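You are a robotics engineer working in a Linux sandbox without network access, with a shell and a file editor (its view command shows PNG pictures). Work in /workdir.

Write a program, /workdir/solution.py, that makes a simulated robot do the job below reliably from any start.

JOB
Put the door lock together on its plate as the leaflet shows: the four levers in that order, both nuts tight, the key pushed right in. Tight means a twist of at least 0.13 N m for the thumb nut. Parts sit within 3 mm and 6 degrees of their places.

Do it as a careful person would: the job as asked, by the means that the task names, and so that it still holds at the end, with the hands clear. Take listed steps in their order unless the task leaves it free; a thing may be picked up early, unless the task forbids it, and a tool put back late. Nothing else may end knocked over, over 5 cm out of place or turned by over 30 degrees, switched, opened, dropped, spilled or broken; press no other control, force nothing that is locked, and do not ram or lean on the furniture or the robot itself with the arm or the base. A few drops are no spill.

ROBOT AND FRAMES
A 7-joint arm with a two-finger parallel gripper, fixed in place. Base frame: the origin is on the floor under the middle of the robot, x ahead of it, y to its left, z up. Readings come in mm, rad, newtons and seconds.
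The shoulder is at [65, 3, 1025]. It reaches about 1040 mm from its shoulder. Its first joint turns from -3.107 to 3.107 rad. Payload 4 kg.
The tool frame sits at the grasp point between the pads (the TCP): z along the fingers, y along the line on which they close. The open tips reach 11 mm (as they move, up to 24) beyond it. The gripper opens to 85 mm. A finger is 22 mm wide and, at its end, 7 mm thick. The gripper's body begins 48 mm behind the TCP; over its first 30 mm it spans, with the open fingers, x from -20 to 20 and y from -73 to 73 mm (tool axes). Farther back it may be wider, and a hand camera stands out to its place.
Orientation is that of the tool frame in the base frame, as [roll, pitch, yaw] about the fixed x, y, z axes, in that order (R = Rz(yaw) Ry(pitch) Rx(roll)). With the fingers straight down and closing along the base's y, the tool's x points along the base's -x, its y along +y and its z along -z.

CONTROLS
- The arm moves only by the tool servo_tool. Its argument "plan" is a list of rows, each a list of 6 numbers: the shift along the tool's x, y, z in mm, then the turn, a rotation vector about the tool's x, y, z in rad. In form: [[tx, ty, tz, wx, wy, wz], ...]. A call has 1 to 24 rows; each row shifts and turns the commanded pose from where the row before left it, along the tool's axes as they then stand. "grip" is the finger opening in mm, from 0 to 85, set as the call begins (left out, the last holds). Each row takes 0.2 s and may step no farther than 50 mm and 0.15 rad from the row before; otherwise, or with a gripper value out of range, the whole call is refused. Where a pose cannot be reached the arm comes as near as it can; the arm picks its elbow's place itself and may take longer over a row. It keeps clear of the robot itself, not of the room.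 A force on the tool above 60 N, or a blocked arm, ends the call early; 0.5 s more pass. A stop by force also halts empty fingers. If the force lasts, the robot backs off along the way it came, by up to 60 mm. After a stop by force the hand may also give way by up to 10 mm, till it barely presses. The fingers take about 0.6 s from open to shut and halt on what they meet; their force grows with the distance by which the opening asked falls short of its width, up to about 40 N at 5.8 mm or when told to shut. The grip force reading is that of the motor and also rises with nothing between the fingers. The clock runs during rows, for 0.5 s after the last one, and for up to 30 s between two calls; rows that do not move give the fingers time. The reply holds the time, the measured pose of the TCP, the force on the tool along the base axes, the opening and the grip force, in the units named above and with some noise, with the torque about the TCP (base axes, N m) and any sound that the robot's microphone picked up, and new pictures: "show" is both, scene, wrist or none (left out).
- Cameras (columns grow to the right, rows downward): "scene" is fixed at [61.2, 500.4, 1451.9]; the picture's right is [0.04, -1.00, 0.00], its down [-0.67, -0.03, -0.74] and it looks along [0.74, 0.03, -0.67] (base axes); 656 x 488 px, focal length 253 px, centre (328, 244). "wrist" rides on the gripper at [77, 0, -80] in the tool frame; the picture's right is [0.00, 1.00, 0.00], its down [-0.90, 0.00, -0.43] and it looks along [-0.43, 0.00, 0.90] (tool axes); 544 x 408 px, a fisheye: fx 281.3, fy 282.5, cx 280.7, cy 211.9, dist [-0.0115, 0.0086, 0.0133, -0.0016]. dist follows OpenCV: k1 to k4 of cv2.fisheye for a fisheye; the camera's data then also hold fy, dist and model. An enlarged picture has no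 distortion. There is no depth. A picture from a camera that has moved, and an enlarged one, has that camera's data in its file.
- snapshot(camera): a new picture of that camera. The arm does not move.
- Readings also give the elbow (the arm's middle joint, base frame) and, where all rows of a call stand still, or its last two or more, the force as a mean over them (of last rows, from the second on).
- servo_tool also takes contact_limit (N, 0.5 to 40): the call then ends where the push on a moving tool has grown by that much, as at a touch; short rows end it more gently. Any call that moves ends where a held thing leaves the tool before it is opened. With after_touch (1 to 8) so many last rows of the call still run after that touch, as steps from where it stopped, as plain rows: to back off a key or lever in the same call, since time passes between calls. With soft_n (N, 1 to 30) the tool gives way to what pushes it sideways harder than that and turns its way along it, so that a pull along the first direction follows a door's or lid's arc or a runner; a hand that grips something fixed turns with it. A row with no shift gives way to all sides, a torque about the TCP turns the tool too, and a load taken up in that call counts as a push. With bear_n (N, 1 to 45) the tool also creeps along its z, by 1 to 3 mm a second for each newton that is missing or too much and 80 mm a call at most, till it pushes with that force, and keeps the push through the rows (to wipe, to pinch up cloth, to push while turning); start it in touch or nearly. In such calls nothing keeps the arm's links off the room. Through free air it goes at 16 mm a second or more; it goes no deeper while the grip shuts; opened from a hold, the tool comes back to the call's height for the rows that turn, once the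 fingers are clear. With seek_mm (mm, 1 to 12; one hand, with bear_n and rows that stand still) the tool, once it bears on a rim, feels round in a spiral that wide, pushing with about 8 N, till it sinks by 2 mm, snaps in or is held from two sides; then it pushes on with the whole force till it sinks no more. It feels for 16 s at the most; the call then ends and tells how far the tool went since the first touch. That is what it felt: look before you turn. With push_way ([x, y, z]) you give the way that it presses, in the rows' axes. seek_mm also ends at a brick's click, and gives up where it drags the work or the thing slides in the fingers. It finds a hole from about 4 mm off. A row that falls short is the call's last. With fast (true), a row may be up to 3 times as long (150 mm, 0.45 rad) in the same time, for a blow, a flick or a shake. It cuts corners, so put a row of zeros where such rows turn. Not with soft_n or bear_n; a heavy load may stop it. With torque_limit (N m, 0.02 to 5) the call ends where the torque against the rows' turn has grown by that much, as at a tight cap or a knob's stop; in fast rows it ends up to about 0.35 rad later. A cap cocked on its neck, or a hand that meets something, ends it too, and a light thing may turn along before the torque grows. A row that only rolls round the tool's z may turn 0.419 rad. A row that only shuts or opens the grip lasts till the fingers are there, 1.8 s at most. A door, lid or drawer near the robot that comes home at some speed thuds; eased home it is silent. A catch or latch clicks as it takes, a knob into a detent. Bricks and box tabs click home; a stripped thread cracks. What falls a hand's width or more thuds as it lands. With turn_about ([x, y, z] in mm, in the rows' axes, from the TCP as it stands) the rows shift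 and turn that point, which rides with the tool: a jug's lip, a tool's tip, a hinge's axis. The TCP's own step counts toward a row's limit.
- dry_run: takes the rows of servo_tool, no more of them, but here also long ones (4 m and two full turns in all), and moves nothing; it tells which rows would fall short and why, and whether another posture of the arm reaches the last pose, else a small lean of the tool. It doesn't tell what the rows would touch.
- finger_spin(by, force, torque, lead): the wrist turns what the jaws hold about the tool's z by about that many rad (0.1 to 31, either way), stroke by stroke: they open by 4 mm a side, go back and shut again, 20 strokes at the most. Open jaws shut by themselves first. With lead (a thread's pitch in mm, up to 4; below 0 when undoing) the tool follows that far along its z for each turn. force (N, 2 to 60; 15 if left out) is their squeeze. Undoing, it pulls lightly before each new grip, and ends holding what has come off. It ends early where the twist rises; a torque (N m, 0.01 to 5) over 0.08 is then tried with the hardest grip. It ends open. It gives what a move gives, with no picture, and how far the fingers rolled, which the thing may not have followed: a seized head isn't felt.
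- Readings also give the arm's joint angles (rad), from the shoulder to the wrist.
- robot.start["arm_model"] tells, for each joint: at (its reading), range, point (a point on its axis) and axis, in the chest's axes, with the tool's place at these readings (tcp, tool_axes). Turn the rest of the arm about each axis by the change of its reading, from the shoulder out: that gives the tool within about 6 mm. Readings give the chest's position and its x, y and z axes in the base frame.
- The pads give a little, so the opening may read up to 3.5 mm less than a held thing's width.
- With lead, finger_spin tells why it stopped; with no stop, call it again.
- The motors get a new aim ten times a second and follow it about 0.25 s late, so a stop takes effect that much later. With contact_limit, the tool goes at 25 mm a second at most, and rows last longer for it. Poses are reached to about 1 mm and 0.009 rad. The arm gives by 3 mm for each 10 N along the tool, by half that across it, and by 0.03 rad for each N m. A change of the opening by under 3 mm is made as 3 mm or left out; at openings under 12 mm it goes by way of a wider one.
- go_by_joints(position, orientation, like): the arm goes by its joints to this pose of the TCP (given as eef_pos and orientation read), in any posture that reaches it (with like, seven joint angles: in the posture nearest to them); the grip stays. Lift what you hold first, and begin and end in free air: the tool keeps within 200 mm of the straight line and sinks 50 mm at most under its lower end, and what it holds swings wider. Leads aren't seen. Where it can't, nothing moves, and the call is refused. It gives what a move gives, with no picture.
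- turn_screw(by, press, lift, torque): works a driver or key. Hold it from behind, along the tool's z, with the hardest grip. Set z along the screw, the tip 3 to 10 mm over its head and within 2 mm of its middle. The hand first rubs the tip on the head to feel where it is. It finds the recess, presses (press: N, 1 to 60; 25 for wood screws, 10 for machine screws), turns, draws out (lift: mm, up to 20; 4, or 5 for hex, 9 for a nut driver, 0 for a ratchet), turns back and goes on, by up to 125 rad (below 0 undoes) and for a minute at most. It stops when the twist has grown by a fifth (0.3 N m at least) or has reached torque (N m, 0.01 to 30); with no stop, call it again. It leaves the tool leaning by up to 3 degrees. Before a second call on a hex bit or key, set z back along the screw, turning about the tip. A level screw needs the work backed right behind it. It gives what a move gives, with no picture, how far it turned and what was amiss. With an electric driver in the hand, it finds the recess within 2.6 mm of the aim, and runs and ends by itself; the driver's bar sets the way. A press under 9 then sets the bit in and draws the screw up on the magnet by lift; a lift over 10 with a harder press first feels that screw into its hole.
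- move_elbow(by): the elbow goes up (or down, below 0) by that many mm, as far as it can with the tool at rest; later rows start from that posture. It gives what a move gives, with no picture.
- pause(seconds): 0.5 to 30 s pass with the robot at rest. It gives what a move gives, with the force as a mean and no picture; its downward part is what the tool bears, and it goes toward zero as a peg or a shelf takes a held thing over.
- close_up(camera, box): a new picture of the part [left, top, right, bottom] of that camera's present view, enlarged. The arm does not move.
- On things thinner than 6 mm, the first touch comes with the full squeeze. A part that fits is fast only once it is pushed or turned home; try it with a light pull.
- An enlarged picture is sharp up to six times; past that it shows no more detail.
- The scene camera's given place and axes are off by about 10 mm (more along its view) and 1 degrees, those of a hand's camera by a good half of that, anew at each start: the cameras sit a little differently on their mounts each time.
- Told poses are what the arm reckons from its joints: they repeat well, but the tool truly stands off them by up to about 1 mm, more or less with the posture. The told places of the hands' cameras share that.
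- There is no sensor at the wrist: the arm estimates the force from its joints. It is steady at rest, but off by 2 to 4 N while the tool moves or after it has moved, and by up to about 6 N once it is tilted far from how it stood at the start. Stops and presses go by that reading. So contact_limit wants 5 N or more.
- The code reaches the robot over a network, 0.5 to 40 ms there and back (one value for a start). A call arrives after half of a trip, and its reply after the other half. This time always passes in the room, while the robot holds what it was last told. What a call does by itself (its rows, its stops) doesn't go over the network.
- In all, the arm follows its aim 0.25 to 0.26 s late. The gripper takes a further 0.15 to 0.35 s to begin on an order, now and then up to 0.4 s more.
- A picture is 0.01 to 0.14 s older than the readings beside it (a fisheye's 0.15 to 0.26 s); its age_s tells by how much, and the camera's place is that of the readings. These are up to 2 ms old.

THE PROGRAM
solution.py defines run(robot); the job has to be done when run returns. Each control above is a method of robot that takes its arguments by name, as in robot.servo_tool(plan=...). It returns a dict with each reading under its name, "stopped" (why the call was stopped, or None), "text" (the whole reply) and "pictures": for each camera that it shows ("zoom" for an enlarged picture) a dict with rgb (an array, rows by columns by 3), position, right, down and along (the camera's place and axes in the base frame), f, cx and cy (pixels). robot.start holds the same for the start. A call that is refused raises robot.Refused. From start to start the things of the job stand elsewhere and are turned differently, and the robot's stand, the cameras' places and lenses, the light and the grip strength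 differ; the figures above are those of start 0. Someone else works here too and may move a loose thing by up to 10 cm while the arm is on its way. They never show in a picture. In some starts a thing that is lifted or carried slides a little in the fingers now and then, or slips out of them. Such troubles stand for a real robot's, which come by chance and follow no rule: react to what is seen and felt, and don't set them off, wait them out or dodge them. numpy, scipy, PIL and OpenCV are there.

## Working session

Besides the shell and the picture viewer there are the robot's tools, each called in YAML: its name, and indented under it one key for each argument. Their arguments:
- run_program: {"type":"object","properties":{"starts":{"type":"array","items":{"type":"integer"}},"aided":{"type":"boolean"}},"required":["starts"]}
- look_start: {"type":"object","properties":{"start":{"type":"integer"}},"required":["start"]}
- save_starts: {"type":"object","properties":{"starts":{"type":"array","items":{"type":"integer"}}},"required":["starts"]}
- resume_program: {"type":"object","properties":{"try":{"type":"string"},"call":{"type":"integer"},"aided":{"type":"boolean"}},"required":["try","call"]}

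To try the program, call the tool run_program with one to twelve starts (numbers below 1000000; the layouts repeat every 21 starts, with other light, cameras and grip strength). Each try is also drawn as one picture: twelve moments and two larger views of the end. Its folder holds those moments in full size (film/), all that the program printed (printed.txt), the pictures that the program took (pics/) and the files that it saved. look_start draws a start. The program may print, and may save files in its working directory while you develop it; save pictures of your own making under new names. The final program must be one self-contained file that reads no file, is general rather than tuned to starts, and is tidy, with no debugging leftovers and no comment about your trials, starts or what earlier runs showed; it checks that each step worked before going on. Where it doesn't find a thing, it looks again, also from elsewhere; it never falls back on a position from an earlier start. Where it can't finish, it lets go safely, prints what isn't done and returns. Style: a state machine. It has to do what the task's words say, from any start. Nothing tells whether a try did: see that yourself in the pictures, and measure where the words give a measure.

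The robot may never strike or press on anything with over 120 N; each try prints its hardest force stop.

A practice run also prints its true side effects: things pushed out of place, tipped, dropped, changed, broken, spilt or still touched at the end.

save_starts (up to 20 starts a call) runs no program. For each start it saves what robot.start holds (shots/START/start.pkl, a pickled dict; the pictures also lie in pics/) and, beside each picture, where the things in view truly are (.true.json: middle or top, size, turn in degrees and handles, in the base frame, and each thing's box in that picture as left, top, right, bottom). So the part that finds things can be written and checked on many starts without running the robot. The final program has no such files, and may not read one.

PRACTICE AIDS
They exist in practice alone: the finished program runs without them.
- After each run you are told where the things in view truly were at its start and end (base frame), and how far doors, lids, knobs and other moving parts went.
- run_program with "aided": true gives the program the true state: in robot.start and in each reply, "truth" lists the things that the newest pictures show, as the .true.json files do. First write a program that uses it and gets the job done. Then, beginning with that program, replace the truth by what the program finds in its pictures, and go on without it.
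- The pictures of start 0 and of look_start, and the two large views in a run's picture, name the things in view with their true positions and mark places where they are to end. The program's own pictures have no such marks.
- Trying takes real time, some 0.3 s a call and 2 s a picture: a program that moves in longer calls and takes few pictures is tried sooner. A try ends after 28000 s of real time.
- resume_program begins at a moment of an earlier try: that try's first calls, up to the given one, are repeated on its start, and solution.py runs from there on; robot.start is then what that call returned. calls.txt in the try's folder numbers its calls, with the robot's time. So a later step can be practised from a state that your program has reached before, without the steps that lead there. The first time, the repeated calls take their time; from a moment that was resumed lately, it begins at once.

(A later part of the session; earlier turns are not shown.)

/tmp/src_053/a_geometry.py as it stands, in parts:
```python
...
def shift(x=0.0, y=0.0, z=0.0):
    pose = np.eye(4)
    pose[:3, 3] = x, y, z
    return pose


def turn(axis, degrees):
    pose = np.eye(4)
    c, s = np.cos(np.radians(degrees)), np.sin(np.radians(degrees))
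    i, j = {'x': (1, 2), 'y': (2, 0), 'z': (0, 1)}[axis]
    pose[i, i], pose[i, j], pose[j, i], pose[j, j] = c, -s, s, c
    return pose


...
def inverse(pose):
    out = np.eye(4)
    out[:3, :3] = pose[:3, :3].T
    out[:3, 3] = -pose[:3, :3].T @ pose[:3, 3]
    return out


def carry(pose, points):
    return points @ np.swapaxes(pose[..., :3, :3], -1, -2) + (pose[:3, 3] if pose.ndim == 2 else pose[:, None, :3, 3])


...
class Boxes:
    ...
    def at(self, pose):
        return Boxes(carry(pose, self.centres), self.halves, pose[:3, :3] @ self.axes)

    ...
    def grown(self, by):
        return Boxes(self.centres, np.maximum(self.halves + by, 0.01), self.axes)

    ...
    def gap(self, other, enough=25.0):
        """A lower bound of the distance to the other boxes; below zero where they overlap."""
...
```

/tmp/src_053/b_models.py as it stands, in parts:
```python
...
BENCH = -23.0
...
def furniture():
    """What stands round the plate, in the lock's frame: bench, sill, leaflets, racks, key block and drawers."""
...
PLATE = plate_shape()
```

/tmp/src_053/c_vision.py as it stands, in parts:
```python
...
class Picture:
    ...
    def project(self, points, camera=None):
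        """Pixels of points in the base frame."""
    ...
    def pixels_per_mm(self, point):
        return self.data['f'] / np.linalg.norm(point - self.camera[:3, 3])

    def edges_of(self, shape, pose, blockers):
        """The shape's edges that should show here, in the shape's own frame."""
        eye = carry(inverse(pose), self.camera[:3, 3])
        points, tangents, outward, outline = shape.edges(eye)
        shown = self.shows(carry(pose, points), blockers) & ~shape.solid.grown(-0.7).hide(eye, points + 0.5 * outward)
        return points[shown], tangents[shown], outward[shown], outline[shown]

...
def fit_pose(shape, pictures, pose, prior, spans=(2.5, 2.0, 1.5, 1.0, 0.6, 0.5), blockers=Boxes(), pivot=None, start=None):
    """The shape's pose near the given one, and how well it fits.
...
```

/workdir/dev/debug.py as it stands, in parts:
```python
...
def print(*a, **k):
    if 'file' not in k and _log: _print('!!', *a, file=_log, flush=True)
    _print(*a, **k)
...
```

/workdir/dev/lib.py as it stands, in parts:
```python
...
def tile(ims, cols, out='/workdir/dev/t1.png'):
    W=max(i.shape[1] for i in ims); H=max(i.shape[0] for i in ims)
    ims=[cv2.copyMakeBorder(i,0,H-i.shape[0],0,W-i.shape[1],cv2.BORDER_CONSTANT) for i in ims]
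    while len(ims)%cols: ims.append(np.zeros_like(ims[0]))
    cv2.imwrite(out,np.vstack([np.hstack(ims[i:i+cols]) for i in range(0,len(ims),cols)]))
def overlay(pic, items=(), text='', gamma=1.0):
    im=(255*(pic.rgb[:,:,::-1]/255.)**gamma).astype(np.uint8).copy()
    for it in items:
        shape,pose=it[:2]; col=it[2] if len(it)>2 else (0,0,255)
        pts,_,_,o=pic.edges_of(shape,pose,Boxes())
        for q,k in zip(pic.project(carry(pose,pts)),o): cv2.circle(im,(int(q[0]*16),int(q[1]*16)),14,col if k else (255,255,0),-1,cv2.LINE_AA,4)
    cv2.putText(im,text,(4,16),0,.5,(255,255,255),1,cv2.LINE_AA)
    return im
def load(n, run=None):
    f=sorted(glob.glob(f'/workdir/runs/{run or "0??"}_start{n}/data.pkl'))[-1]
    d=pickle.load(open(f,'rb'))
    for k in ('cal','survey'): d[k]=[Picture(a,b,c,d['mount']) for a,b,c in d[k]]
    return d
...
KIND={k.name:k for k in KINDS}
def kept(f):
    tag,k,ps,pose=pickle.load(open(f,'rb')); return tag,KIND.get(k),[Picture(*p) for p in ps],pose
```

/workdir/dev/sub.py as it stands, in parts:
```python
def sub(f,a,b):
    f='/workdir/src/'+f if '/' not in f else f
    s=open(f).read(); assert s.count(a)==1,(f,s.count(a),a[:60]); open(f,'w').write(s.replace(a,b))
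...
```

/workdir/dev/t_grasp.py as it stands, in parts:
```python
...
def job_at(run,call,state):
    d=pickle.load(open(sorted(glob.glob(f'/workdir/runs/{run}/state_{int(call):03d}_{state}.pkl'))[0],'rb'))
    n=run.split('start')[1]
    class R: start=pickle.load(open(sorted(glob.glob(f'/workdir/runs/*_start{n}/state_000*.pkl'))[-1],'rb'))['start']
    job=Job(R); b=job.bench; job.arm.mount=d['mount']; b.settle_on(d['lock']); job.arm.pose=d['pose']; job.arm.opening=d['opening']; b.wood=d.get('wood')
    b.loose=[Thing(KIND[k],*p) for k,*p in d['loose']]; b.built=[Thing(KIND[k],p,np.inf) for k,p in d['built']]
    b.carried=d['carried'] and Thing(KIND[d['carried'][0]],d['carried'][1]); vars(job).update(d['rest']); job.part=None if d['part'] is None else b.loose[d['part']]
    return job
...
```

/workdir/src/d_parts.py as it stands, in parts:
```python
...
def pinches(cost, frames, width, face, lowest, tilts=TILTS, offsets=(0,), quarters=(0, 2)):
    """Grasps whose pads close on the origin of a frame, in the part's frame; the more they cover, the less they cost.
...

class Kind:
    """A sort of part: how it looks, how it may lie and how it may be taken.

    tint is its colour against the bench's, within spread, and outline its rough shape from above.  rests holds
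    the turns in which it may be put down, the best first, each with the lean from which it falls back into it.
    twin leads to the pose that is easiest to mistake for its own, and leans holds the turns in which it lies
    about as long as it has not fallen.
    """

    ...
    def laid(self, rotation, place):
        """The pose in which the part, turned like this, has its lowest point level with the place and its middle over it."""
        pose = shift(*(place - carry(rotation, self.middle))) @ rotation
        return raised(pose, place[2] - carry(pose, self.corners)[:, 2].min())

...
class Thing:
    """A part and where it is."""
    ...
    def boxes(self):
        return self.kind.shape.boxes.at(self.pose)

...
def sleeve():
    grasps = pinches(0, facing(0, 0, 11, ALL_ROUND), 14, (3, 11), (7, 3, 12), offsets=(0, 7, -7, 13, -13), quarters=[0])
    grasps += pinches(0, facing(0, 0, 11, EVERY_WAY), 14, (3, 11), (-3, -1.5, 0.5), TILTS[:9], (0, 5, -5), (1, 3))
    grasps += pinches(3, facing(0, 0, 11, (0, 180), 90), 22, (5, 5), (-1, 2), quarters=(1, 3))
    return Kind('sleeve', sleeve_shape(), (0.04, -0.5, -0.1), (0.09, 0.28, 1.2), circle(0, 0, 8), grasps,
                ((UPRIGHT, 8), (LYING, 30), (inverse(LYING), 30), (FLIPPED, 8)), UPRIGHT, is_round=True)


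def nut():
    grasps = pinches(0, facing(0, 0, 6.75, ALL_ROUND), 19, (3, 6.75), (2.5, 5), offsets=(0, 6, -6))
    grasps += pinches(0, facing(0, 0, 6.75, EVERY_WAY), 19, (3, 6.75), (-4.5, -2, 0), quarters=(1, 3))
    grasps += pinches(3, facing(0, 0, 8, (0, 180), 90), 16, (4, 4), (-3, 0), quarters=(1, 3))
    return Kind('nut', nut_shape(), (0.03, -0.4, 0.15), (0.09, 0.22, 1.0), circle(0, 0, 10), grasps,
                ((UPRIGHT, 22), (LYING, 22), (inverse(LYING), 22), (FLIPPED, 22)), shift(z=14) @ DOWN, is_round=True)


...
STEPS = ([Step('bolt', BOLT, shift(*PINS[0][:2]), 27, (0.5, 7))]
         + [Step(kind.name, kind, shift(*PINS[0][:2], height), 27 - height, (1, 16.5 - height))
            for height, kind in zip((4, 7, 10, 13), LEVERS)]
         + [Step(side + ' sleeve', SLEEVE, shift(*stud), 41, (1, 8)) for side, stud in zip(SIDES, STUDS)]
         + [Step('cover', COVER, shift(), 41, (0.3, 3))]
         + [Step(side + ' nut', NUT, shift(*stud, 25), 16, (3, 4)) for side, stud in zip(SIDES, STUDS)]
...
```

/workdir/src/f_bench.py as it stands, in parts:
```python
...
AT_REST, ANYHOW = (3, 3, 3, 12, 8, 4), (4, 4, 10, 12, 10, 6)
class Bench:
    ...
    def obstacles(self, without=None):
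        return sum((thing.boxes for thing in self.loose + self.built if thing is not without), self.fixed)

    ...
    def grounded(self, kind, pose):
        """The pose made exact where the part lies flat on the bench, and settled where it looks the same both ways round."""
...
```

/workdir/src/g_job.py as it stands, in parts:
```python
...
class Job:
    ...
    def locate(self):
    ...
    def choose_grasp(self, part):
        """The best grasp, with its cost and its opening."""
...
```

run_program:
  starts: [61,65,66,67,68,69,70,71,72,73,74,75]
  aided: true

```text
start 61: the program ran to its end; ended at 1563 s after 652 calls; force stops 0; side effects: none; picture: runs/056_start61/film.png
truly, at the start (base frame, mm): lock bolt middle [234.0, 488.0, 746.0], turned -66.0 degrees; brass lever middle [359.0, 648.0, 749.0], turned -44.0 degrees; blued lever middle [266.0, 575.0, 749.0], turned -48.0 degrees; copper lever middle [439.0, 681.0, 747.0], turned -51.0 degrees; black lever middle [305.0, 616.0, 749.0], turned -47.0 degrees; spacer sleeve middle [545.0, 437.0, 751.0], turned -8.0 degrees; spacer sleeve middle [382.0, 437.0, 753.0], turned -83.0 degrees; lock cover middle [608.0, 373.0, 752.0], turned 162.0 degrees; door key middle [592.0, 274.0, 775.0], turned -45.0 degrees; thumb nut middle [465.0, 410.0, 748.0], turned 169.0 degrees; thumb nut middle [321.0, 393.0, 748.0], turned -119.0 degrees
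truly, at the end (base frame, mm): lock bolt middle [484.0, 523.0, 769.0], turned -45.0 degrees; blued lever middle [469.0, 536.0, 771.0], turned -44.0 degrees; lock cover middle [466.0, 524.0, 776.0], turned -45.0 degrees; door key middle [456.0, 514.0, 796.0], turned -45.0 degrees; thumb nut middle [426.0, 544.0, 796.0], turned -41.0 degrees; thumb nut middle [488.0, 482.0, 796.0], turned -10.0 degrees
the nut seems to have moved
locate: the nut is no longer in its place
locate: the nut is not to be seen
The lock is assembled.

start 65: the program ran to its end; ended at 1182 s after 647 calls; force stops 0; side effects: none; picture: runs/056_start65/film.png
truly, at the start (base frame, mm): lock bolt middle [315.0, 501.0, 757.0], turned 4.0 degrees; brass lever middle [306.0, 661.0, 749.0], turned -44.0 degrees; blued lever middle [210.0, 575.0, 747.0], turned -53.0 degrees; copper lever middle [363.0, 737.0, 749.0], turned -51.0 degrees; black lever middle [256.0, 634.0, 749.0], turned -49.0 degrees; spacer sleeve middle [639.0, 379.0, 751.0], turned 168.0 degrees; spacer sleeve middle [451.0, 640.0, 751.0], turned 18.0 degrees; lock cover middle [578.0, 471.0, 752.0], turned 8.0 degrees; door key middle [557.0, 309.0, 775.0], turned -45.0 degrees; thumb nut middle [476.0, 388.0, 748.0], turned -4.0 degrees; thumb nut middle [370.0, 355.0, 748.0], turned -132.0 degrees
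truly, at the end (base frame, mm): lock bolt middle [451.0, 556.0, 769.0], turned -45.0 degrees; lock cover middle [432.0, 559.0, 776.0], turned -45.0 degrees; door key middle [557.0, 309.0, 775.0], turned -45.0 degrees; thumb nut middle [430.0, 472.0, 749.0], turned 76.0 degrees; thumb nut middle [370.0, 355.0, 748.0], turned -132.0 degrees
align: stopped in row 14: the held thing left the tool; the commanded pose is now the measured one
the sleeve seems to have moved
locate: the sleeve is no longer in its place
align: stopped in row 8: the held thing left the tool; the commanded pose is now the measured one
locate: the nut cannot be reached
locate: the nut cannot be reached
locate: the nut cannot be reached
locate: the nut cannot be reached
locate: the nut cannot be reached
locate: the nut cannot be reached
locate: the nut cannot be reached
locate: the nut cannot be reached
locate: the nut cannot be reached
locate: the nut cannot be reached
locate: the nut cannot be reached
locate: the nut cannot be reached
locate: the nut cannot be reached
locate: the nut cannot be reached
locate: the nut cannot be reached
Not done: left nut, right nut, key

start 66: the program ran to its end; ended at 1578 s after 566 calls; force stops 0; side effects: none; picture: runs/056_start66/film.png
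truly, at the start (base frame, mm): lock bolt middle [501.0, 491.0, 746.0], turned -137.0 degrees; brass lever middle [441.0, 543.0, 749.0], turned -48.0 degrees; blued lever middle [384.0, 432.0, 748.0], turned -42.0 degrees; copper lever middle [478.0, 575.0, 749.0], turned -45.0 degrees; black lever middle [405.0, 505.0, 749.0], turned -45.0 degrees; spacer sleeve middle [665.0, 467.0, 751.0], turned 91.0 degrees; spacer sleeve middle [583.0, 538.0, 751.0], turned -170.0 degrees; lock cover middle [732.0, 315.0, 752.0], turned 14.0 degrees; door key middle [698.0, 168.0, 775.0], turned -45.0 degrees; thumb nut middle [544.0, 253.0, 748.0], turned 59.0 degrees; thumb nut middle [608.0, 266.0, 748.0], turned -93.0 degrees; leaflet middle [708.0, 553.0, 995.0], turned -45.0 degrees; green drawer middle [804.0, 108.0, 784.0], turned -45.0 degrees
truly, at the end (base frame, mm): lock bolt middle [590.0, 417.0, 769.0], turned -45.0 degrees; blued lever middle [575.0, 429.0, 771.0], turned -45.0 degrees; lock cover middle [572.0, 417.0, 776.0], turned -45.0 degrees; door key middle [562.0, 407.0, 796.0], turned -46.0 degrees; thumb nut middle [532.0, 438.0, 796.0], turned 171.0 degrees; thumb nut middle [594.0, 376.0, 796.0], turned 18.0 degrees
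The lock is assembled.

start 67: the program ran to its end; ended at 1562 s after 606 calls; force stops 0; side effects: none; picture: runs/056_start67/film.png
truly, at the start (base frame, mm): lock bolt middle [465.0, 287.0, 746.0], turned -108.0 degrees; brass lever middle [386.0, 560.0, 749.0], turned -49.0 degrees; blued lever middle [331.0, 439.0, 747.0], turned -51.0 degrees; copper lever middle [429.0, 617.0, 750.0], turned -53.0 degrees; black lever middle [365.0, 485.0, 748.0], turned -38.0 degrees; spacer sleeve middle [365.0, 290.0, 751.0], turned 30.0 degrees; spacer sleeve middle [543.0, 507.0, 751.0], turned -108.0 degrees; lock cover middle [649.0, 319.0, 752.0], turned 46.0 degrees; door key middle [628.0, 168.0, 775.0], turned -45.0 degrees; thumb nut middle [529.0, 173.0, 748.0], turned 141.0 degrees; thumb nut middle [529.0, 108.0, 748.0], turned -108.0 degrees; knurled nut middle [78.0, 552.0, 749.0], turned 135.0 degrees; knurled nut middle [117.0, 590.0, 749.0], turned 135.0 degrees; knurled nut middle [35.0, 594.0, 749.0], turned 135.0 degrees; knurled nut middle [74.0, 633.0, 749.0], turned 135.0 degrees; brass cap middle [159.0, 633.0, 746.0], turned 135.0 degrees
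truly, at the end (base frame, mm): lock bolt middle [520.0, 416.0, 769.0], turned -46.0 degrees; lock cover middle [501.0, 417.0, 776.0], turned -45.0 degrees; door key middle [492.0, 408.0, 796.0], turned -45.0 degrees; thumb nut middle [461.0, 438.0, 796.0], turned -114.0 degrees; thumb nut middle [523.0, 376.0, 796.0], turned 3.0 degrees
The lock is assembled.

start 68: the program ran to its end; ended at 1511 s after 612 calls; force stops 0; side effects: none; picture: runs/056_start68/film.png
truly, at the start (base frame, mm): lock bolt middle [562.0, -307.0, 746.0], turned -54.0 degrees; brass lever middle [548.0, -377.0, 749.0], turned -135.0 degrees; blued lever middle [401.0, -306.0, 746.0], turned -139.0 degrees; copper lever middle [592.0, -428.0, 749.0], turned -141.0 degrees; black lever middle [480.0, -335.0, 749.0], turned -132.0 degrees; spacer sleeve middle [288.0, -472.0, 751.0], turned -35.0 degrees; spacer sleeve middle [538.0, -527.0, 751.0], turned -158.0 degrees; lock cover middle [291.0, -674.0, 752.0], turned 120.0 degrees; door key middle [168.0, -628.0, 775.0], turned -135.0 degrees; thumb nut middle [237.0, -460.0, 748.0], turned 53.0 degrees; thumb nut middle [269.0, -509.0, 748.0], turned -169.0 degrees; leaflet middle [553.0, -638.0, 995.0], turned -135.0 degrees; knurled nut middle [552.0, -78.0, 749.0], turned 45.0 degrees; knurled nut middle [590.0, -117.0, 749.0], turned 45.0 degrees; brass cap middle [633.0, -159.0, 746.0], turned 45.0 degrees
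truly, at the end (base frame, mm): lock bolt middle [416.0, -521.0, 769.0], turned -135.0 degrees; blued lever middle [429.0, -505.0, 771.0], turned -135.0 degrees; lock cover middle [417.0, -502.0, 776.0], turned -135.0 degrees; door key middle [407.0, -492.0, 796.0], turned -135.0 degrees; thumb nut middle [376.0, -523.0, 796.0], turned 162.0 degrees; thumb nut middle [438.0, -461.0, 796.0], turned -57.0 degrees
set_down: stopped in row 13: the held thing left the tool; the commanded pose is now the measured one
the sleeve seems to have moved
locate: the sleeve is no longer in its place
locate: the sleeve is not to be seen
The lock is assembled.

start 69: the program ran to its end; ended at 1682 s after 663 calls; force stops 0; side effects: none; picture: runs/056_start69/film.png
truly, at the start (base frame, mm): lock bolt middle [275.0, 429.0, 753.0], turned -29.0 degrees; brass lever middle [224.0, 628.0, 749.0], turned -44.0 degrees; blued lever middle [133.0, 481.0, 743.0], turned -76.0 degrees; copper lever middle [295.0, 688.0, 747.0], turned -45.0 degrees; black lever middle [197.0, 579.0, 749.0], turned -42.0 degrees; spacer sleeve middle [374.0, 381.0, 751.0], turned 136.0 degrees; spacer sleeve middle [324.0, 597.0, 751.0], turned 66.0 degrees; lock cover middle [506.0, 442.0, 752.0], turned -61.0 degrees; door key middle [486.0, 239.0, 775.0], turned -45.0 degrees; thumb nut middle [365.0, 338.0, 748.0], turned 9.0 degrees; thumb nut middle [390.0, 281.0, 748.0], turned 46.0 degrees; green drawer middle [592.0, 179.0, 784.0], turned -45.0 degrees; leaflet middle [503.0, 616.0, 995.0], turned -45.0 degrees; teal drawer middle [670.0, 257.0, 784.0], turned -45.0 degrees; leaflet middle [840.0, 279.0, 995.0], turned -45.0 degrees; cream drawer middle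 [769.0, 158.0, 784.0], turned -45.0 degrees
truly, at the end (base frame, mm): lock bolt middle [379.0, 487.0, 769.0], turned -45.0 degrees; blued lever middle [364.0, 500.0, 771.0], turned -45.0 degrees; lock cover middle [361.0, 488.0, 776.0], turned -45.0 degrees; door key middle [350.0, 478.0, 796.0], turned -44.0 degrees; thumb nut middle [320.0, 509.0, 796.0], turned 119.0 degrees; thumb nut middle [382.0, 447.0, 796.0], turned 155.0 degrees; leaflet middle [503.0, 616.0, 995.0], turned -45.0 degrees; green drawer middle [592.0, 179.0, 784.0], turned -45.0 degrees
the sleeve seems to have moved
locate: the sleeve is no longer in its place
check: the key does not sit right
The lock is assembled.

start 70: the program ran to its end; ended at 1418 s after 541 calls; force stops 0; side effects: none; picture: runs/056_start70/film.png
truly, at the start (base frame, mm): lock bolt middle [603.0, 419.0, 746.0], turned 35.0 degrees; brass lever middle [340.0, 650.0, 749.0], turned -37.0 degrees; blued lever middle [252.0, 558.0, 749.0], turned -31.0 degrees; copper lever middle [400.0, 721.0, 747.0], turned -32.0 degrees; black lever middle [281.0, 618.0, 749.0], turned -41.0 degrees; spacer sleeve middle [714.0, 384.0, 751.0], turned -94.0 degrees; spacer sleeve middle [371.0, 428.0, 753.0], turned -138.0 degrees; lock cover middle [565.0, 203.0, 752.0], turned -21.0 degrees; door key middle [592.0, 274.0, 775.0], turned -45.0 degrees; thumb nut middle [469.0, 283.0, 748.0], turned -35.0 degrees; thumb nut middle [437.0, 318.0, 748.0], turned 158.0 degrees; green drawer middle [698.0, 214.0, 784.0], turned -45.0 degrees
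truly, at the end (base frame, mm): lock bolt middle [485.0, 523.0, 769.0], turned -45.0 degrees; blued lever middle [469.0, 535.0, 771.0], turned -45.0 degrees; lock cover middle [466.0, 523.0, 776.0], turned -46.0 degrees; door key middle [456.0, 511.0, 796.0], turned -45.0 degrees; thumb nut middle [488.0, 482.0, 796.0], turned 75.0 degrees; thumb nut middle [426.0, 544.0, 796.0], turned -91.0 degrees
The lock is assembled.

start 71: the program ran to its end; ended at 1332 s after 529 calls; force stops 0; side effects: none; picture: runs/056_start71/film.png
truly, at the start (base frame, mm): lock bolt middle [516.0, 293.0, 754.0], turned -99.0 degrees; brass lever middle [462.0, 539.0, 749.0], turned -47.0 degrees; blued lever middle [356.0, 420.0, 746.0], turned -23.0 degrees; copper lever middle [518.0, 587.0, 749.0], turned -59.0 degrees; black lever middle [393.0, 517.0, 749.0], turned -46.0 degrees; spacer sleeve middle [569.0, 529.0, 751.0], turned -144.0 degrees; lock cover middle [707.0, 343.0, 752.0], turned 37.0 degrees; thumb nut middle [597.0, 200.0, 748.0], turned -26.0 degrees; thumb nut middle [662.0, 113.0, 748.0], turned 35.0 degrees; green drawer middle [804.0, 108.0, 784.0], turned -45.0 degrees
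truly, at the end (base frame, mm): lock bolt middle [591.0, 416.0, 769.0], turned -45.0 degrees; blued lever middle [575.0, 429.0, 771.0], turned -43.0 degrees; lock cover middle [573.0, 416.0, 776.0], turned -45.0 degrees; door key middle [563.0, 407.0, 796.0], turned -45.0 degrees; thumb nut middle [532.0, 438.0, 796.0], turned 83.0 degrees; thumb nut middle [594.0, 376.0, 796.0], turned 143.0 degrees
the cover seems to have moved
locate: the cover is no longer in its place
The lock is assembled.

start 72: the program ran to its end; ended at 1373 s after 561 calls; force stops 0; side effects: none; picture: runs/056_start72/film.png
truly, at the start (base frame, mm): lock bolt middle [260.0, 529.0, 746.0], turned -4.0 degrees; brass lever middle [301.0, 680.0, 749.0], turned -39.0 degrees; blued lever middle [207.0, 616.0, 749.0], turned -49.0 degrees; copper lever middle [367.0, 743.0, 749.0], turned -59.0 degrees; black lever middle [264.0, 646.0, 749.0], turned -45.0 degrees; spacer sleeve middle [484.0, 629.0, 751.0], turned -120.0 degrees; spacer sleeve middle [660.0, 370.0, 751.0], turned -134.0 degrees; lock cover middle [592.0, 427.0, 752.0], turned -103.0 degrees; door key middle [557.0, 309.0, 775.0], turned -45.0 degrees; thumb nut middle [442.0, 378.0, 748.0], turned -27.0 degrees; thumb nut middle [462.0, 312.0, 748.0], turned -95.0 degrees; knurled nut middle [7.0, 693.0, 749.0], turned 135.0 degrees; knurled nut middle [46.0, 732.0, 749.0], turned 135.0 degrees
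truly, at the end (base frame, mm): lock bolt middle [450.0, 558.0, 769.0], turned -45.0 degrees; lock cover middle [431.0, 559.0, 776.0], turned -45.0 degrees; door key middle [422.0, 549.0, 796.0], turned -44.0 degrees; thumb nut middle [390.0, 580.0, 796.0], turned 81.0 degrees; thumb nut middle [453.0, 518.0, 796.0], turned 10.0 degrees
the bolt seems to have moved
locate: the bolt is no longer in its place
locate: the bolt is not to be seen
locate: the bolt is no longer in its place
check: the key does not sit right
The lock is assembled.

start 73: the program ran to its end; ended at 1511 s after 599 calls; force stops 0; side effects: none; picture: runs/056_start73/film.png
truly, at the start (base frame, mm): lock bolt middle [468.0, 256.0, 746.0], turned 47.0 degrees; brass lever middle [377.0, 548.0, 749.0], turned -45.0 degrees; blued lever middle [258.0, 434.0, 746.0], turned -75.0 degrees; copper lever middle [417.0, 615.0, 749.0], turned -36.0 degrees; black lever middle [355.0, 498.0, 749.0], turned -46.0 degrees; spacer sleeve middle [520.0, 515.0, 751.0], turned -131.0 degrees; spacer sleeve middle [530.0, 236.0, 751.0], turned 123.0 degrees; lock cover middle [686.0, 293.0, 752.0], turned 73.0 degrees; door key middle [628.0, 168.0, 775.0], turned -45.0 degrees; thumb nut middle [591.0, 326.0, 748.0], turned -131.0 degrees; thumb nut middle [609.0, 88.0, 748.0], turned 140.0 degrees; green drawer middle [733.0, 108.0, 784.0], turned -45.0 degrees; blue drawer middle [832.0, 9.0, 784.0], turned -45.0 degrees
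truly, at the end (base frame, mm): lock bolt middle [521.0, 417.0, 769.0], turned -45.0 degrees; blued lever middle [504.0, 429.0, 771.0], turned -45.0 degrees; lock cover middle [502.0, 417.0, 776.0], turned -45.0 degrees; door key middle [492.0, 407.0, 796.0], turned -45.0 degrees; thumb nut middle [461.0, 438.0, 796.0], turned -23.0 degrees; thumb nut middle [523.0, 376.0, 796.0], turned -111.0 degrees
insert: the key does not go in
The lock is assembled.

start 74: the program ran to its end; ended at 1952 s after 783 calls; force stops 0; side effects: none; picture: runs/056_start74/film.png
truly, at the start (base frame, mm): lock bolt middle [360.0, 367.0, 752.0], turned 152.0 degrees; brass lever middle [388.0, 556.0, 749.0], turned -45.0 degrees; blued lever middle [291.0, 462.0, 749.0], turned -45.0 degrees; copper lever middle [465.0, 582.0, 748.0], turned -41.0 degrees; black lever middle [348.0, 494.0, 749.0], turned -40.0 degrees; spacer sleeve middle [462.0, 366.0, 751.0], turned 136.0 degrees; spacer sleeve middle [543.0, 235.0, 751.0], turned 46.0 degrees; lock cover middle [647.0, 385.0, 752.0], turned 112.0 degrees; door key middle [628.0, 168.0, 775.0], turned -45.0 degrees; thumb nut middle [485.0, 262.0, 748.0], turned 41.0 degrees; thumb nut middle [603.0, 320.0, 748.0], turned -155.0 degrees; leaflet middle [638.0, 553.0, 995.0], turned -45.0 degrees; knurled nut middle [78.0, 552.0, 749.0], turned 135.0 degrees; knurled nut middle [117.0, 590.0, 749.0], turned 135.0 degrees; brass cap middle [159.0, 633.0, 746.0], turned 135.0 degrees
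truly, at the end (base frame, mm): lock bolt middle [521.0, 416.0, 769.0], turned -45.0 degrees; lock cover middle [501.0, 417.0, 776.0], turned -45.0 degrees; door key middle [491.0, 407.0, 796.0], turned -43.0 degrees; thumb nut middle [461.0, 438.0, 796.0], turned 138.0 degrees; thumb nut middle [523.0, 376.0, 796.0], turned -178.0 degrees
pick: the brass lever is not in the fingers
align: stopped in row 6: the held thing left the tool; the commanded pose is now the measured one
insert: the left sleeve does not go in
the cover seems to have moved
the key seems to have moved
The lock is assembled.

start 75: the program ran to its end; ended at 1712 s after 678 calls; force stops 0; side effects: none; picture: runs/056_start75/film.png
truly, at the start (base frame, mm): lock bolt middle [274.0, 416.0, 746.0], turned -31.0 degrees; brass lever middle [376.0, 545.0, 749.0], turned -41.0 degrees; blued lever middle [294.0, 462.0, 749.0], turned -48.0 degrees; copper lever middle [442.0, 611.0, 748.0], turned -51.0 degrees; black lever middle [329.0, 506.0, 749.0], turned -47.0 degrees; spacer sleeve middle [790.0, 282.0, 751.0], turned -172.0 degrees; spacer sleeve middle [482.0, 327.0, 751.0], turned -52.0 degrees; lock cover middle [630.0, 309.0, 752.0], turned 48.0 degrees; door key middle [628.0, 168.0, 775.0], turned -45.0 degrees; thumb nut middle [484.0, 238.0, 748.0], turned -180.0 degrees; thumb nut middle [519.0, 188.0, 748.0], turned -126.0 degrees; knurled nut middle [78.0, 552.0, 749.0], turned 135.0 degrees; knurled nut middle [35.0, 594.0, 749.0], turned 135.0 degrees; knurled nut middle [117.0, 590.0, 749.0], turned 135.0 degrees; knurled nut middle [74.0, 633.0, 749.0], turned 135.0 degrees; brass cap middle [159.0, 633.0, 746.0], turned 135.0 degrees
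truly, at the end (base frame, mm): lock bolt middle [520.0, 417.0, 769.0], turned -45.0 degrees; blued lever middle [505.0, 429.0, 771.0], turned -44.0 degrees; lock cover middle [502.0, 418.0, 776.0], turned -45.0 degrees; door key middle [492.0, 407.0, 796.0], turned -45.0 degrees; thumb nut middle [461.0, 438.0, 796.0], turned -71.0 degrees; thumb nut middle [523.0, 376.0, 796.0], turned -17.0 degrees
check: the key does not sit right
check: the key does not sit right
check: the key does not sit right
The lock is assembled.
```

```bash
cd /workdir; sed -n '/== LOCATE left nut/,$p' runs/056_start65/log.txt | cut -c1-160 | head -42; grep -E '^(bow|measure key)' runs/056_start61/log.txt | tail -2 | cut -c1-140; ls runs/056_start65/state_*LOCATE* | tail -17 | head -3; cat dev/t_why.py
```

```text
== LOCATE left nut t=894 call 468 cpu 45
measure nut 1.08 [152.  -88.  -21.4   0.4  -0.2  -0.1] 2 True T:OFF d=[-1.5 -1.3  2.4] tilt=0/0 yaw+0
check left nut 209.53 -46.36 False
plan 1.41 False
== PICK left nut t=910 call 475 cpu 46
grasp [  0.    0.   26.5 180.    0.    0. ] 19 31
last look 1.14 [ 1.37  0.78 -0.03 -0.    0.   -0.  ]
at grasp [-0.14  0.06 -0.16 -0.   -0.01 -0.  ] [1.3, 2.4, 0.2]
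gripped 18.9 44.2 [1.2, 2.3, 0.2]
== ALIGN left nut t=930 call 485 cpu 46
  stopped: servo_tool stopped in row 8: the held thing left the tool; the commanded pose is now the measured one
  DROP at [ 69.9 -55.2  58.5] 0.0
!! align: stopped in row 8: the held thing left the tool; the commanded pose is now the measured one
== RECOVER left nut t=934 call 487 cpu 46
== HUNT left nut t=940 call 490 cpu 46
examine nut 134 1.02 [  99.6 -183.3  -15.3    2.9   -0.4   45.2] True T:OFF d=[-0.1  1.7  8.5] tilt=2/0 yaw+0
examine nut 134 0.9 [  65.7  -59.7  -11.5   13.5   86.6 -135.3] True T:OFF d=[-3.7 -1.9  3.8] tilt=86/90 yaw+0
== LOCATE left nut t=943 call 494 cpu 46
measure nut 0.9 [ 54.1 -66.4 -12.2 -89.4  88.4 -58.3] 3 True T:OFF d=[-1.1 -2.3  2.6] tilt=89/90 yaw+0
check left nut 120.19 -54.45 False
!! locate: the nut cannot be reached
== RECOVER left nut t=960 call 504 cpu 47
== LOCATE left nut t=964 call 505 cpu 47
measure nut 0.76 [  65.5  -59.4  -12.2 -151.    87.9   59.2] 3 True T:OFF d=[-3.5 -1.5  2.3] tilt=91/90 yaw+0
check left nut 118.57 -54.45 False
!! locate: the nut cannot be reached
== RECOVER left nut t=977 call 516 cpu 49
== LOCATE left nut t=982 call 517 cpu 49
measure nut 0.78 [  65.5  -59.4  -11.5 -169.2   87.2   41.5] 3 True T:OFF d=[-3.5 -1.6  2.9] tilt=92/90 yaw+0
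check left nut 118.56 -53.3 False
!! locate: the nut cannot be reached
== RECOVER left nut t=992 call 526 cpu 50
== LOCATE left nut t=996 call 527 cpu 50
measure nut 0.75 [  65.7  -59.4  -11.8 -153.1   87.1   57.1] 3 True T:OFF d=[-3.4 -1.6  2.7] tilt=92/90 yaw+0
check left nut 118.71 -53.51 False
!! locate: the nut cannot be reached
== RECOVER left nut t=1007 call 536 cpu 51
== LOCATE left nut t=1011 call 537 cpu 51
measure nut 0.81 [  65.5  -59.4  -11.8 -173.5   87.5   36.7] 3 True T:OFF d=[-3.6 -1.5  2.6] tilt=92/90 yaw+0
check left nut 118.59 -54.45 False
!! locate: the nut cannot be reached
== RECOVER left nut t=1022 call 546 cpu 53
measure key 0.8 [ -0.9 -12.4  -0.1  -1.1  -0.3   0.2] 2 True T:ok d=[-1.3 -0.5  0.9] tilt=1/0 yaw+0
bow [-1.21  0.73 -1.64] 0.18 True
runs/056_start65/state_426_LOCATE.pkl
runs/056_start65/state_468_LOCATE.pkl
runs/056_start65/state_494_LOCATE.pkl
exec(open('/workdir/dev/t_grasp.py').read().split("if __name__")[0])
job=job_at(*sys.argv[1].split(':')); b=job.bench; part=job.part; ob=b.obstacles(part)
print(b.show(part.pose), 'shoulder', carry(inverse(b.lock), job.arm.shoulder))
rows=[]
for g in part.kind.grasps:
    tool=part.pose@g.pose; lean=angle_between(tool[:3,2],-UP)
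    if lean>62: continue
    reach=all(job.arm.joints_for(tool@shift(z=-k)) is not None for k in (0,55))
    hand=padded_hand(min(85,max(g.width+5,14)),g.width,0.8)
    gaps=[hand.at(tool@shift(z=-k)).gap(ob) for k in (0,25,55)]
    h=hand.at(tool); worst=min(((h.part([i]).gap(ob.part([j])),i,j) for i in range(len(h.centres)) for j in range(len(ob.centres))))if min(gaps)>-3 else None
    rows.append((min(gaps),reach,round(lean),g.width,round(g.cost,1),b.show(tool),worst))
rows.sort(key=lambda r:-r[0])
for r in rows[:10]: print(r)
```

```bash
cd /workdir && cat dev/t_grasp.py; timeout 500 python3 dev/t_why.py 056_start65:504:RECOVER | cut -c1-200; cat > /tmp/t6.py <<'E'
exec(open('/workdir/dev/lib.py').read())
run='/workdir/runs/056_start65/'
fs=[f for f in sorted(glob.glob(run+'keep_*_measure.pkl')) if pickle.load(open(f,'rb'))[1]=='nut'][1:3]
ims=[]
for f in fs:
    tag,k,ps,pose=kept(f)
    ims+=[cv2.resize(overlay(p,[(k.shape,pose)],gamma=0.7),(400,400)) for p in ps]
tile(ims,3)
E
python3 /tmp/t6.py
```

```text
# t_grasp.py run call STATE : what choose_grasp says in that state
exec(open('/workdir/dev/lib.py').read())
import time
def job_at(run,call,state):
    d=pickle.load(open(sorted(glob.glob(f'/workdir/runs/{run}/state_{int(call):03d}_{state}.pkl'))[0],'rb'))
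    n=run.split('start')[1]
    class R: start=pickle.load(open(sorted(glob.glob(f'/workdir/runs/*_start{n}/state_000*.pkl'))[-1],'rb'))['start']
    job=Job(R); b=job.bench; job.arm.mount=d['mount']; b.settle_on(d['lock']); job.arm.pose=d['pose']; job.arm.opening=d['opening']; b.wood=d.get('wood')
    b.loose=[Thing(KIND[k],*p) for k,*p in d['loose']]; b.built=[Thing(KIND[k],p,np.inf) for k,p in d['built']]
    b.carried=d['carried'] and Thing(KIND[d['carried'][0]],d['carried'][1]); vars(job).update(d['rest']); job.part=None if d['part'] is None else b.loose[d['part']]
    return job
if __name__=='__main__':
  for a in sys.argv[1:]:
    job=job_at(*a.split(':')); t=time.time(); c,g,o=job.choose_grasp(job.part); b=job.bench
    print(a,b.show(job.part.pose),round(c,1),g and (b.show(b.lock@g.pose),g.width,round(g.cost,1),o,'lean',round(angle_between((job.part.pose@g.pose)[:3,2],-UP)),bool(job.seating(inverse(g.pose),g.width))),round(time.time()-t,1))
[ 54.1 -66.4 -13.5 -31.1  90.    0. ] shoulder [ 135.53 -654.71  261.09]
(np.float64(-3.505201015836377), False, 36, 19, np.float64(4.2), array([  63.6,  -74.2,    6.6, -148.4,  -17.2,   20.7]), None)
(np.float64(-3.505201015836384), False, 36, 19, np.float64(4.2), array([  63.6,  -74.2,    6.6,  148.4,   17.2, -159.3]), None)
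(np.float64(-3.8709849038535253), False, 41, 19, np.float64(5.7), array([  61.8,  -75.2,    6.6,  146.3,   25.7, -165.1]), None)
(np.float64(-3.8709849038535324), False, 41, 19, np.float64(5.7), array([  61.8,  -75.2,    6.6, -146.3,  -25.7,   14.9]), None)
(np.float64(-3.958724490260572), False, 48, 19, np.float64(6.9), array([  59.1,  -76.4,    5.9, -143. ,  -33.8,    8.3]), None)
(np.float64(-3.958724490260579), False, 48, 19, np.float64(6.9), array([  59.1,  -76.4,    5.9,  143. ,   33.8, -171.7]), None)
(np.float64(-3.963669302909871), False, 52, 19, np.float64(7.4), array([  57.6,  -76.9,    5.3, -140.8,  -37.8,    4.5]), None)
(np.float64(-3.963669302909885), False, 52, 19, np.float64(7.4), array([  57.6,  -76.9,    5.3,  140.8,   37.8, -175.5]), None)
(np.float64(-3.978110988858127), False, 55, 19, np.float64(7.8), array([  56.8,  -77.1,    4.8, -139.2,  -40.1,    2. ]), None)
(np.float64(-3.978110988858141), False, 55, 19, np.float64(7.8), array([  56.8,  -77.1,    4.8,  139.2,   40.1, -178. ]), None)<sys>:0: UserWarning: Gimbal lock detected. Setting third angle to zero since it is not possible to uniquely determine all angles.
```

View /workdir/dev/t1.png

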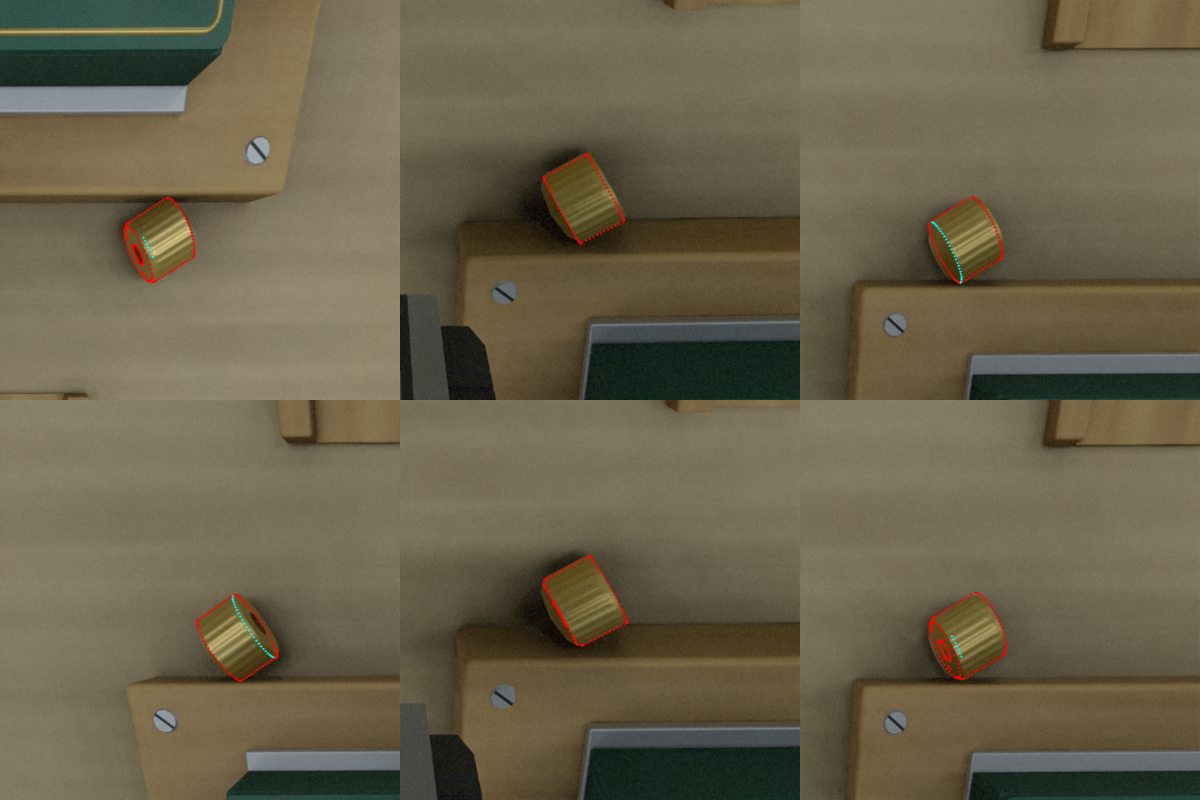

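```bash
cd /workdir && cat > dev/t_wall.py <<'E'
# t_wall.py KIND REST N : grasps for parts that lie against something
exec(open('/workdir/dev/t_grasp.py').read().split("if __name__")[0])
import warnings; warnings.simplefilter('ignore')
job=job_at('056_start65','504','RECOVER'); b=job.bench; kind=KIND[sys.argv[1]]
n=[s.kind for s in STEPS].index(kind); b.built=[Thing(s.kind,b.lock@s.seat,np.inf) for s in STEPS[:n]]; b.loose=[]
rng=np.random.default_rng(1); ob=b.obstacles(); walls=ob.part(ob.tops>b.level+2); bad=0; t0=time.time(); costs=[]
for i in range(int(sys.argv[3])):
    rest=kind.rests[int(sys.argv[2])][0]
    while True:
        xy=np.array([rng.uniform(-150,300),rng.uniform(-170,130)]); pose=b.lock@kind.laid(turn('z',rng.uniform(0,360))@rest,np.r_[xy,BENCH])
        if 0<kind.shape.boxes.at(pose).gap(walls)<1.5: break
    part=job.part=Thing(kind,b.grounded(kind,pose),fallen=True); b.loose=[part]
    c,g,o=job.choose_grasp(part); costs.append(c)
    if c==np.inf: bad+=1; print('none',xy.round(),round(np.degrees(np.arctan2(*(inverse(b.lock)@part.pose)[1::-1,2 if not kind.is_flat else 0]))),flush=True)
print(kind.name,'rest',sys.argv[2],'no grasp',bad,'of',sys.argv[3],'median cost',round(np.median(costs),1),'grasps',len(kind.grasps),'s each',round((time.time()-t0)/len(costs),1))
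E
(timeout 550 python3 dev/t_wall.py nut 1 40 > /tmp/w1.txt &  timeout 550 python3 dev/t_wall.py sleeve 1 30 > /tmp/w2.txt; wait); cat /tmp/w1.txt | paste -sd' ' | cut -c1-900; cat /tmp/w2.txt | paste -sd' ' | cut -c1-900
```

```text
none [-40.  61.] 76 none [298. -97.] 92 none [300. -91.] -54 none [-99. -30.] 33 none [-102.   51.] 123 none [101.   7.] 59 none [ 263. -119.] 160 none [42. 61.] -1 none [-95.  56.] 117 none [-99. -15.] 163 none [149. 123.] -175 none [-100.   46.] 42 none [279. -51.] 142 none [-122.  122.] 16 none [-57. 123.] 13 none [50. 62.] -17 none [-122.  122.] -157 none [ 275. -119.] -5 none [260. -52.] -38 none [ 267. -121.] -24 nut rest 1 no grasp 20 of 40 median cost inf grasps 17272 s each 0.5
none [-80. 122.] -31 none [-63. -60.] 6 none [97. 24.] -101 none [  3. 121.] -142 none [-74. 123.] -153 none [101.   7.] -121 none [ 263. -119.] -20 none [44. 63.] -34 none [274. 121.] -62 none [232. -90.] -72 none [-97.  23.] -92 none [219. 121.] -151 none [ 99. -44.] -64 none [279. -51.] -38 sleeve rest 1 no grasp 14 of 30 median cost 56.3 grasps 20080 s each 0.8
```

```bash
cd /workdir && cat > /tmp/e1.py <<'E'
exec(open('/workdir/dev/sub.py').read())
sub('d_parts.py', '''class Kind:''', '''def askew(diameter, length, lowest):
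    """Grasps of last resort, at any angle to a lying cylinder, for when it has rolled against something."""
    grasps = []
    for skew in range(-80, 91, 10):
        frames = [shift(z=length / 2) @ turn('z', yaw) @ turn('x', skew) for yaw in (0, 180)]
        width = diameter * np.cos(np.radians(skew)) + length * abs(np.sin(np.radians(skew)))
        grasps += pinches(60, frames, width, (3, 3), lowest, offsets=(0, 5, -5), quarters=(1, 3))
    return grasps


class Kind:''')
sub('d_parts.py', '''22, (5, 5), (-1, 2), quarters=(1, 3))
''', '''22, (5, 5), (-1, 2), quarters=(1, 3)) + askew(14, 22, (-3, -1))
''')
sub('d_parts.py', '''16, (4, 4), (-3, 0), quarters=(1, 3))
''', '''16, (4, 4), (-3, 0), quarters=(1, 3)) + askew(19, 15, (-4, -1))
''')
E
python3 /tmp/e1.py; (timeout 550 python3 dev/t_wall.py nut 1 40 > /tmp/w1.txt &  timeout 550 python3 dev/t_wall.py sleeve 1 30 > /tmp/w2.txt; wait); cat /tmp/w1.txt | paste -sd' ' | cut -c1-900; cat /tmp/w2.txt | paste -sd' ' | cut -c1-900
cat > /tmp/t7.py <<'E'
exec(open('/workdir/dev/lib.py').read())
run='/workdir/runs/056_start65/'
st=pickle.load(open(run+'state_504_RECOVER.pkl','rb')); lock=st['lock']
obst=sum((KIND[k].shape.boxes.at(p) for k,p in st['built']),(furniture()+PLATE.boxes).at(lock)).grown(-1.5)
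fs=[f for f in sorted(glob.glob(run+'keep_*_measure.pkl')) if pickle.load(open(f,'rb'))[1]=='nut'][1:6]
for f in fs:
    tag,k,ps,pose=kept(f); out=[]
    for g in (pose,pose@k.twin):
        s,p=locate(k,ps,[g],2,obst,ANYHOW); n=[int(q.edges_of(k.shape,p,obst)[3].sum()) for q in ps]
        out.append((round(s,2),n,round(s+0.35*np.log(sum(n)+1),2),(inverse(lock)@p)[:3,2].round(2)))
    print(out)
E
python3 /tmp/t7.py
```

```text
none [149. 123.] -175 none [279. -51.] 142 none [-57. 123.] 13 nut rest 1 no grasp 3 of 40 median cost 76.6 grasps 24616 s each 0.8
none [-74. 123.] -153 none [274. 121.] -62 none [279. -51.] -38 sleeve rest 1 no grasp 3 of 30 median cost 56.3 grasps 27424 s each 1.0
[(np.float64(0.88), [143, 80, 80], np.float64(2.88), array([ 0.86,  0.51, -0.  ])), (np.float64(0.76), [83, 130, 149], np.float64(2.82), array([-0.87, -0.48, -0.1 ]))]
[(np.float64(0.73), [83, 130, 139], np.float64(2.78), array([-0.86, -0.51, -0.03])), (np.float64(0.7), [133, 79, 83], np.float64(2.69), array([0.86, 0.5 , 0.08]))]
[(np.float64(0.78), [83, 132, 139], np.float64(2.84), array([-0.86, -0.51, -0.05])), (np.float64(0.72), [132, 79, 83], np.float64(2.71), array([0.87, 0.49, 0.09]))]
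[(np.float64(0.76), [83, 130, 138], np.float64(2.81), array([-0.86, -0.5 , -0.04])), (np.float64(0.7), [132, 81, 83], np.float64(2.69), array([0.87, 0.49, 0.1 ]))]
[(np.float64(0.83), [83, 132, 138], np.float64(2.88), array([-0.86, -0.5 , -0.04])), (np.float64(0.75), [132, 79, 83], np.float64(2.74), array([0.87, 0.49, 0.1 ]))]
```

```bash
cd /workdir && cat >> /tmp/t7.py <<'E'
ims=[]
for f in fs[1:3]:
    tag,k,ps,pose=kept(f); s,p=locate(k,ps,[pose@k.twin],2,obst,ANYHOW)
    for q in ps:
        im=overlay(q,[(k.shape,p)],gamma=0.7); c=q.project(carry(p,k.middle)).astype(int); r=int(16*q.pixels_per_mm(p[:3,3]))
        ims.append(cv2.resize(im[c[1]-r:c[1]+r,c[0]-r:c[0]+r],(400,400),interpolation=cv2.INTER_CUBIC))
    print([round(fit_pose(k.shape,[q],p,ANYHOW,blockers=obst)[1],2) for q in ps],[round(fit_pose(k.shape,[q],pose,ANYHOW,blockers=obst)[1],2) for q in ps])
tile(ims,3)
E
python3 /tmp/t7.py | tail -2; grep -E '^(calibrated|told)' runs/056_start65/log.txt
```

```text
[np.float64(0.87), np.float64(0.94), np.float64(0.89)] [np.float64(0.95), np.float64(0.79), np.float64(0.71)]
[np.float64(0.86), np.float64(0.92), np.float64(0.92)] [np.float64(0.98), np.float64(0.82), np.float64(0.74)]
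calibrated 6 0.86 [430.35 556.77 763.81] [-2.68 -1.48 -4.8 ]
told [ 76.95   0.18 -80.48] [-0.13 -0.6   0.03]
```

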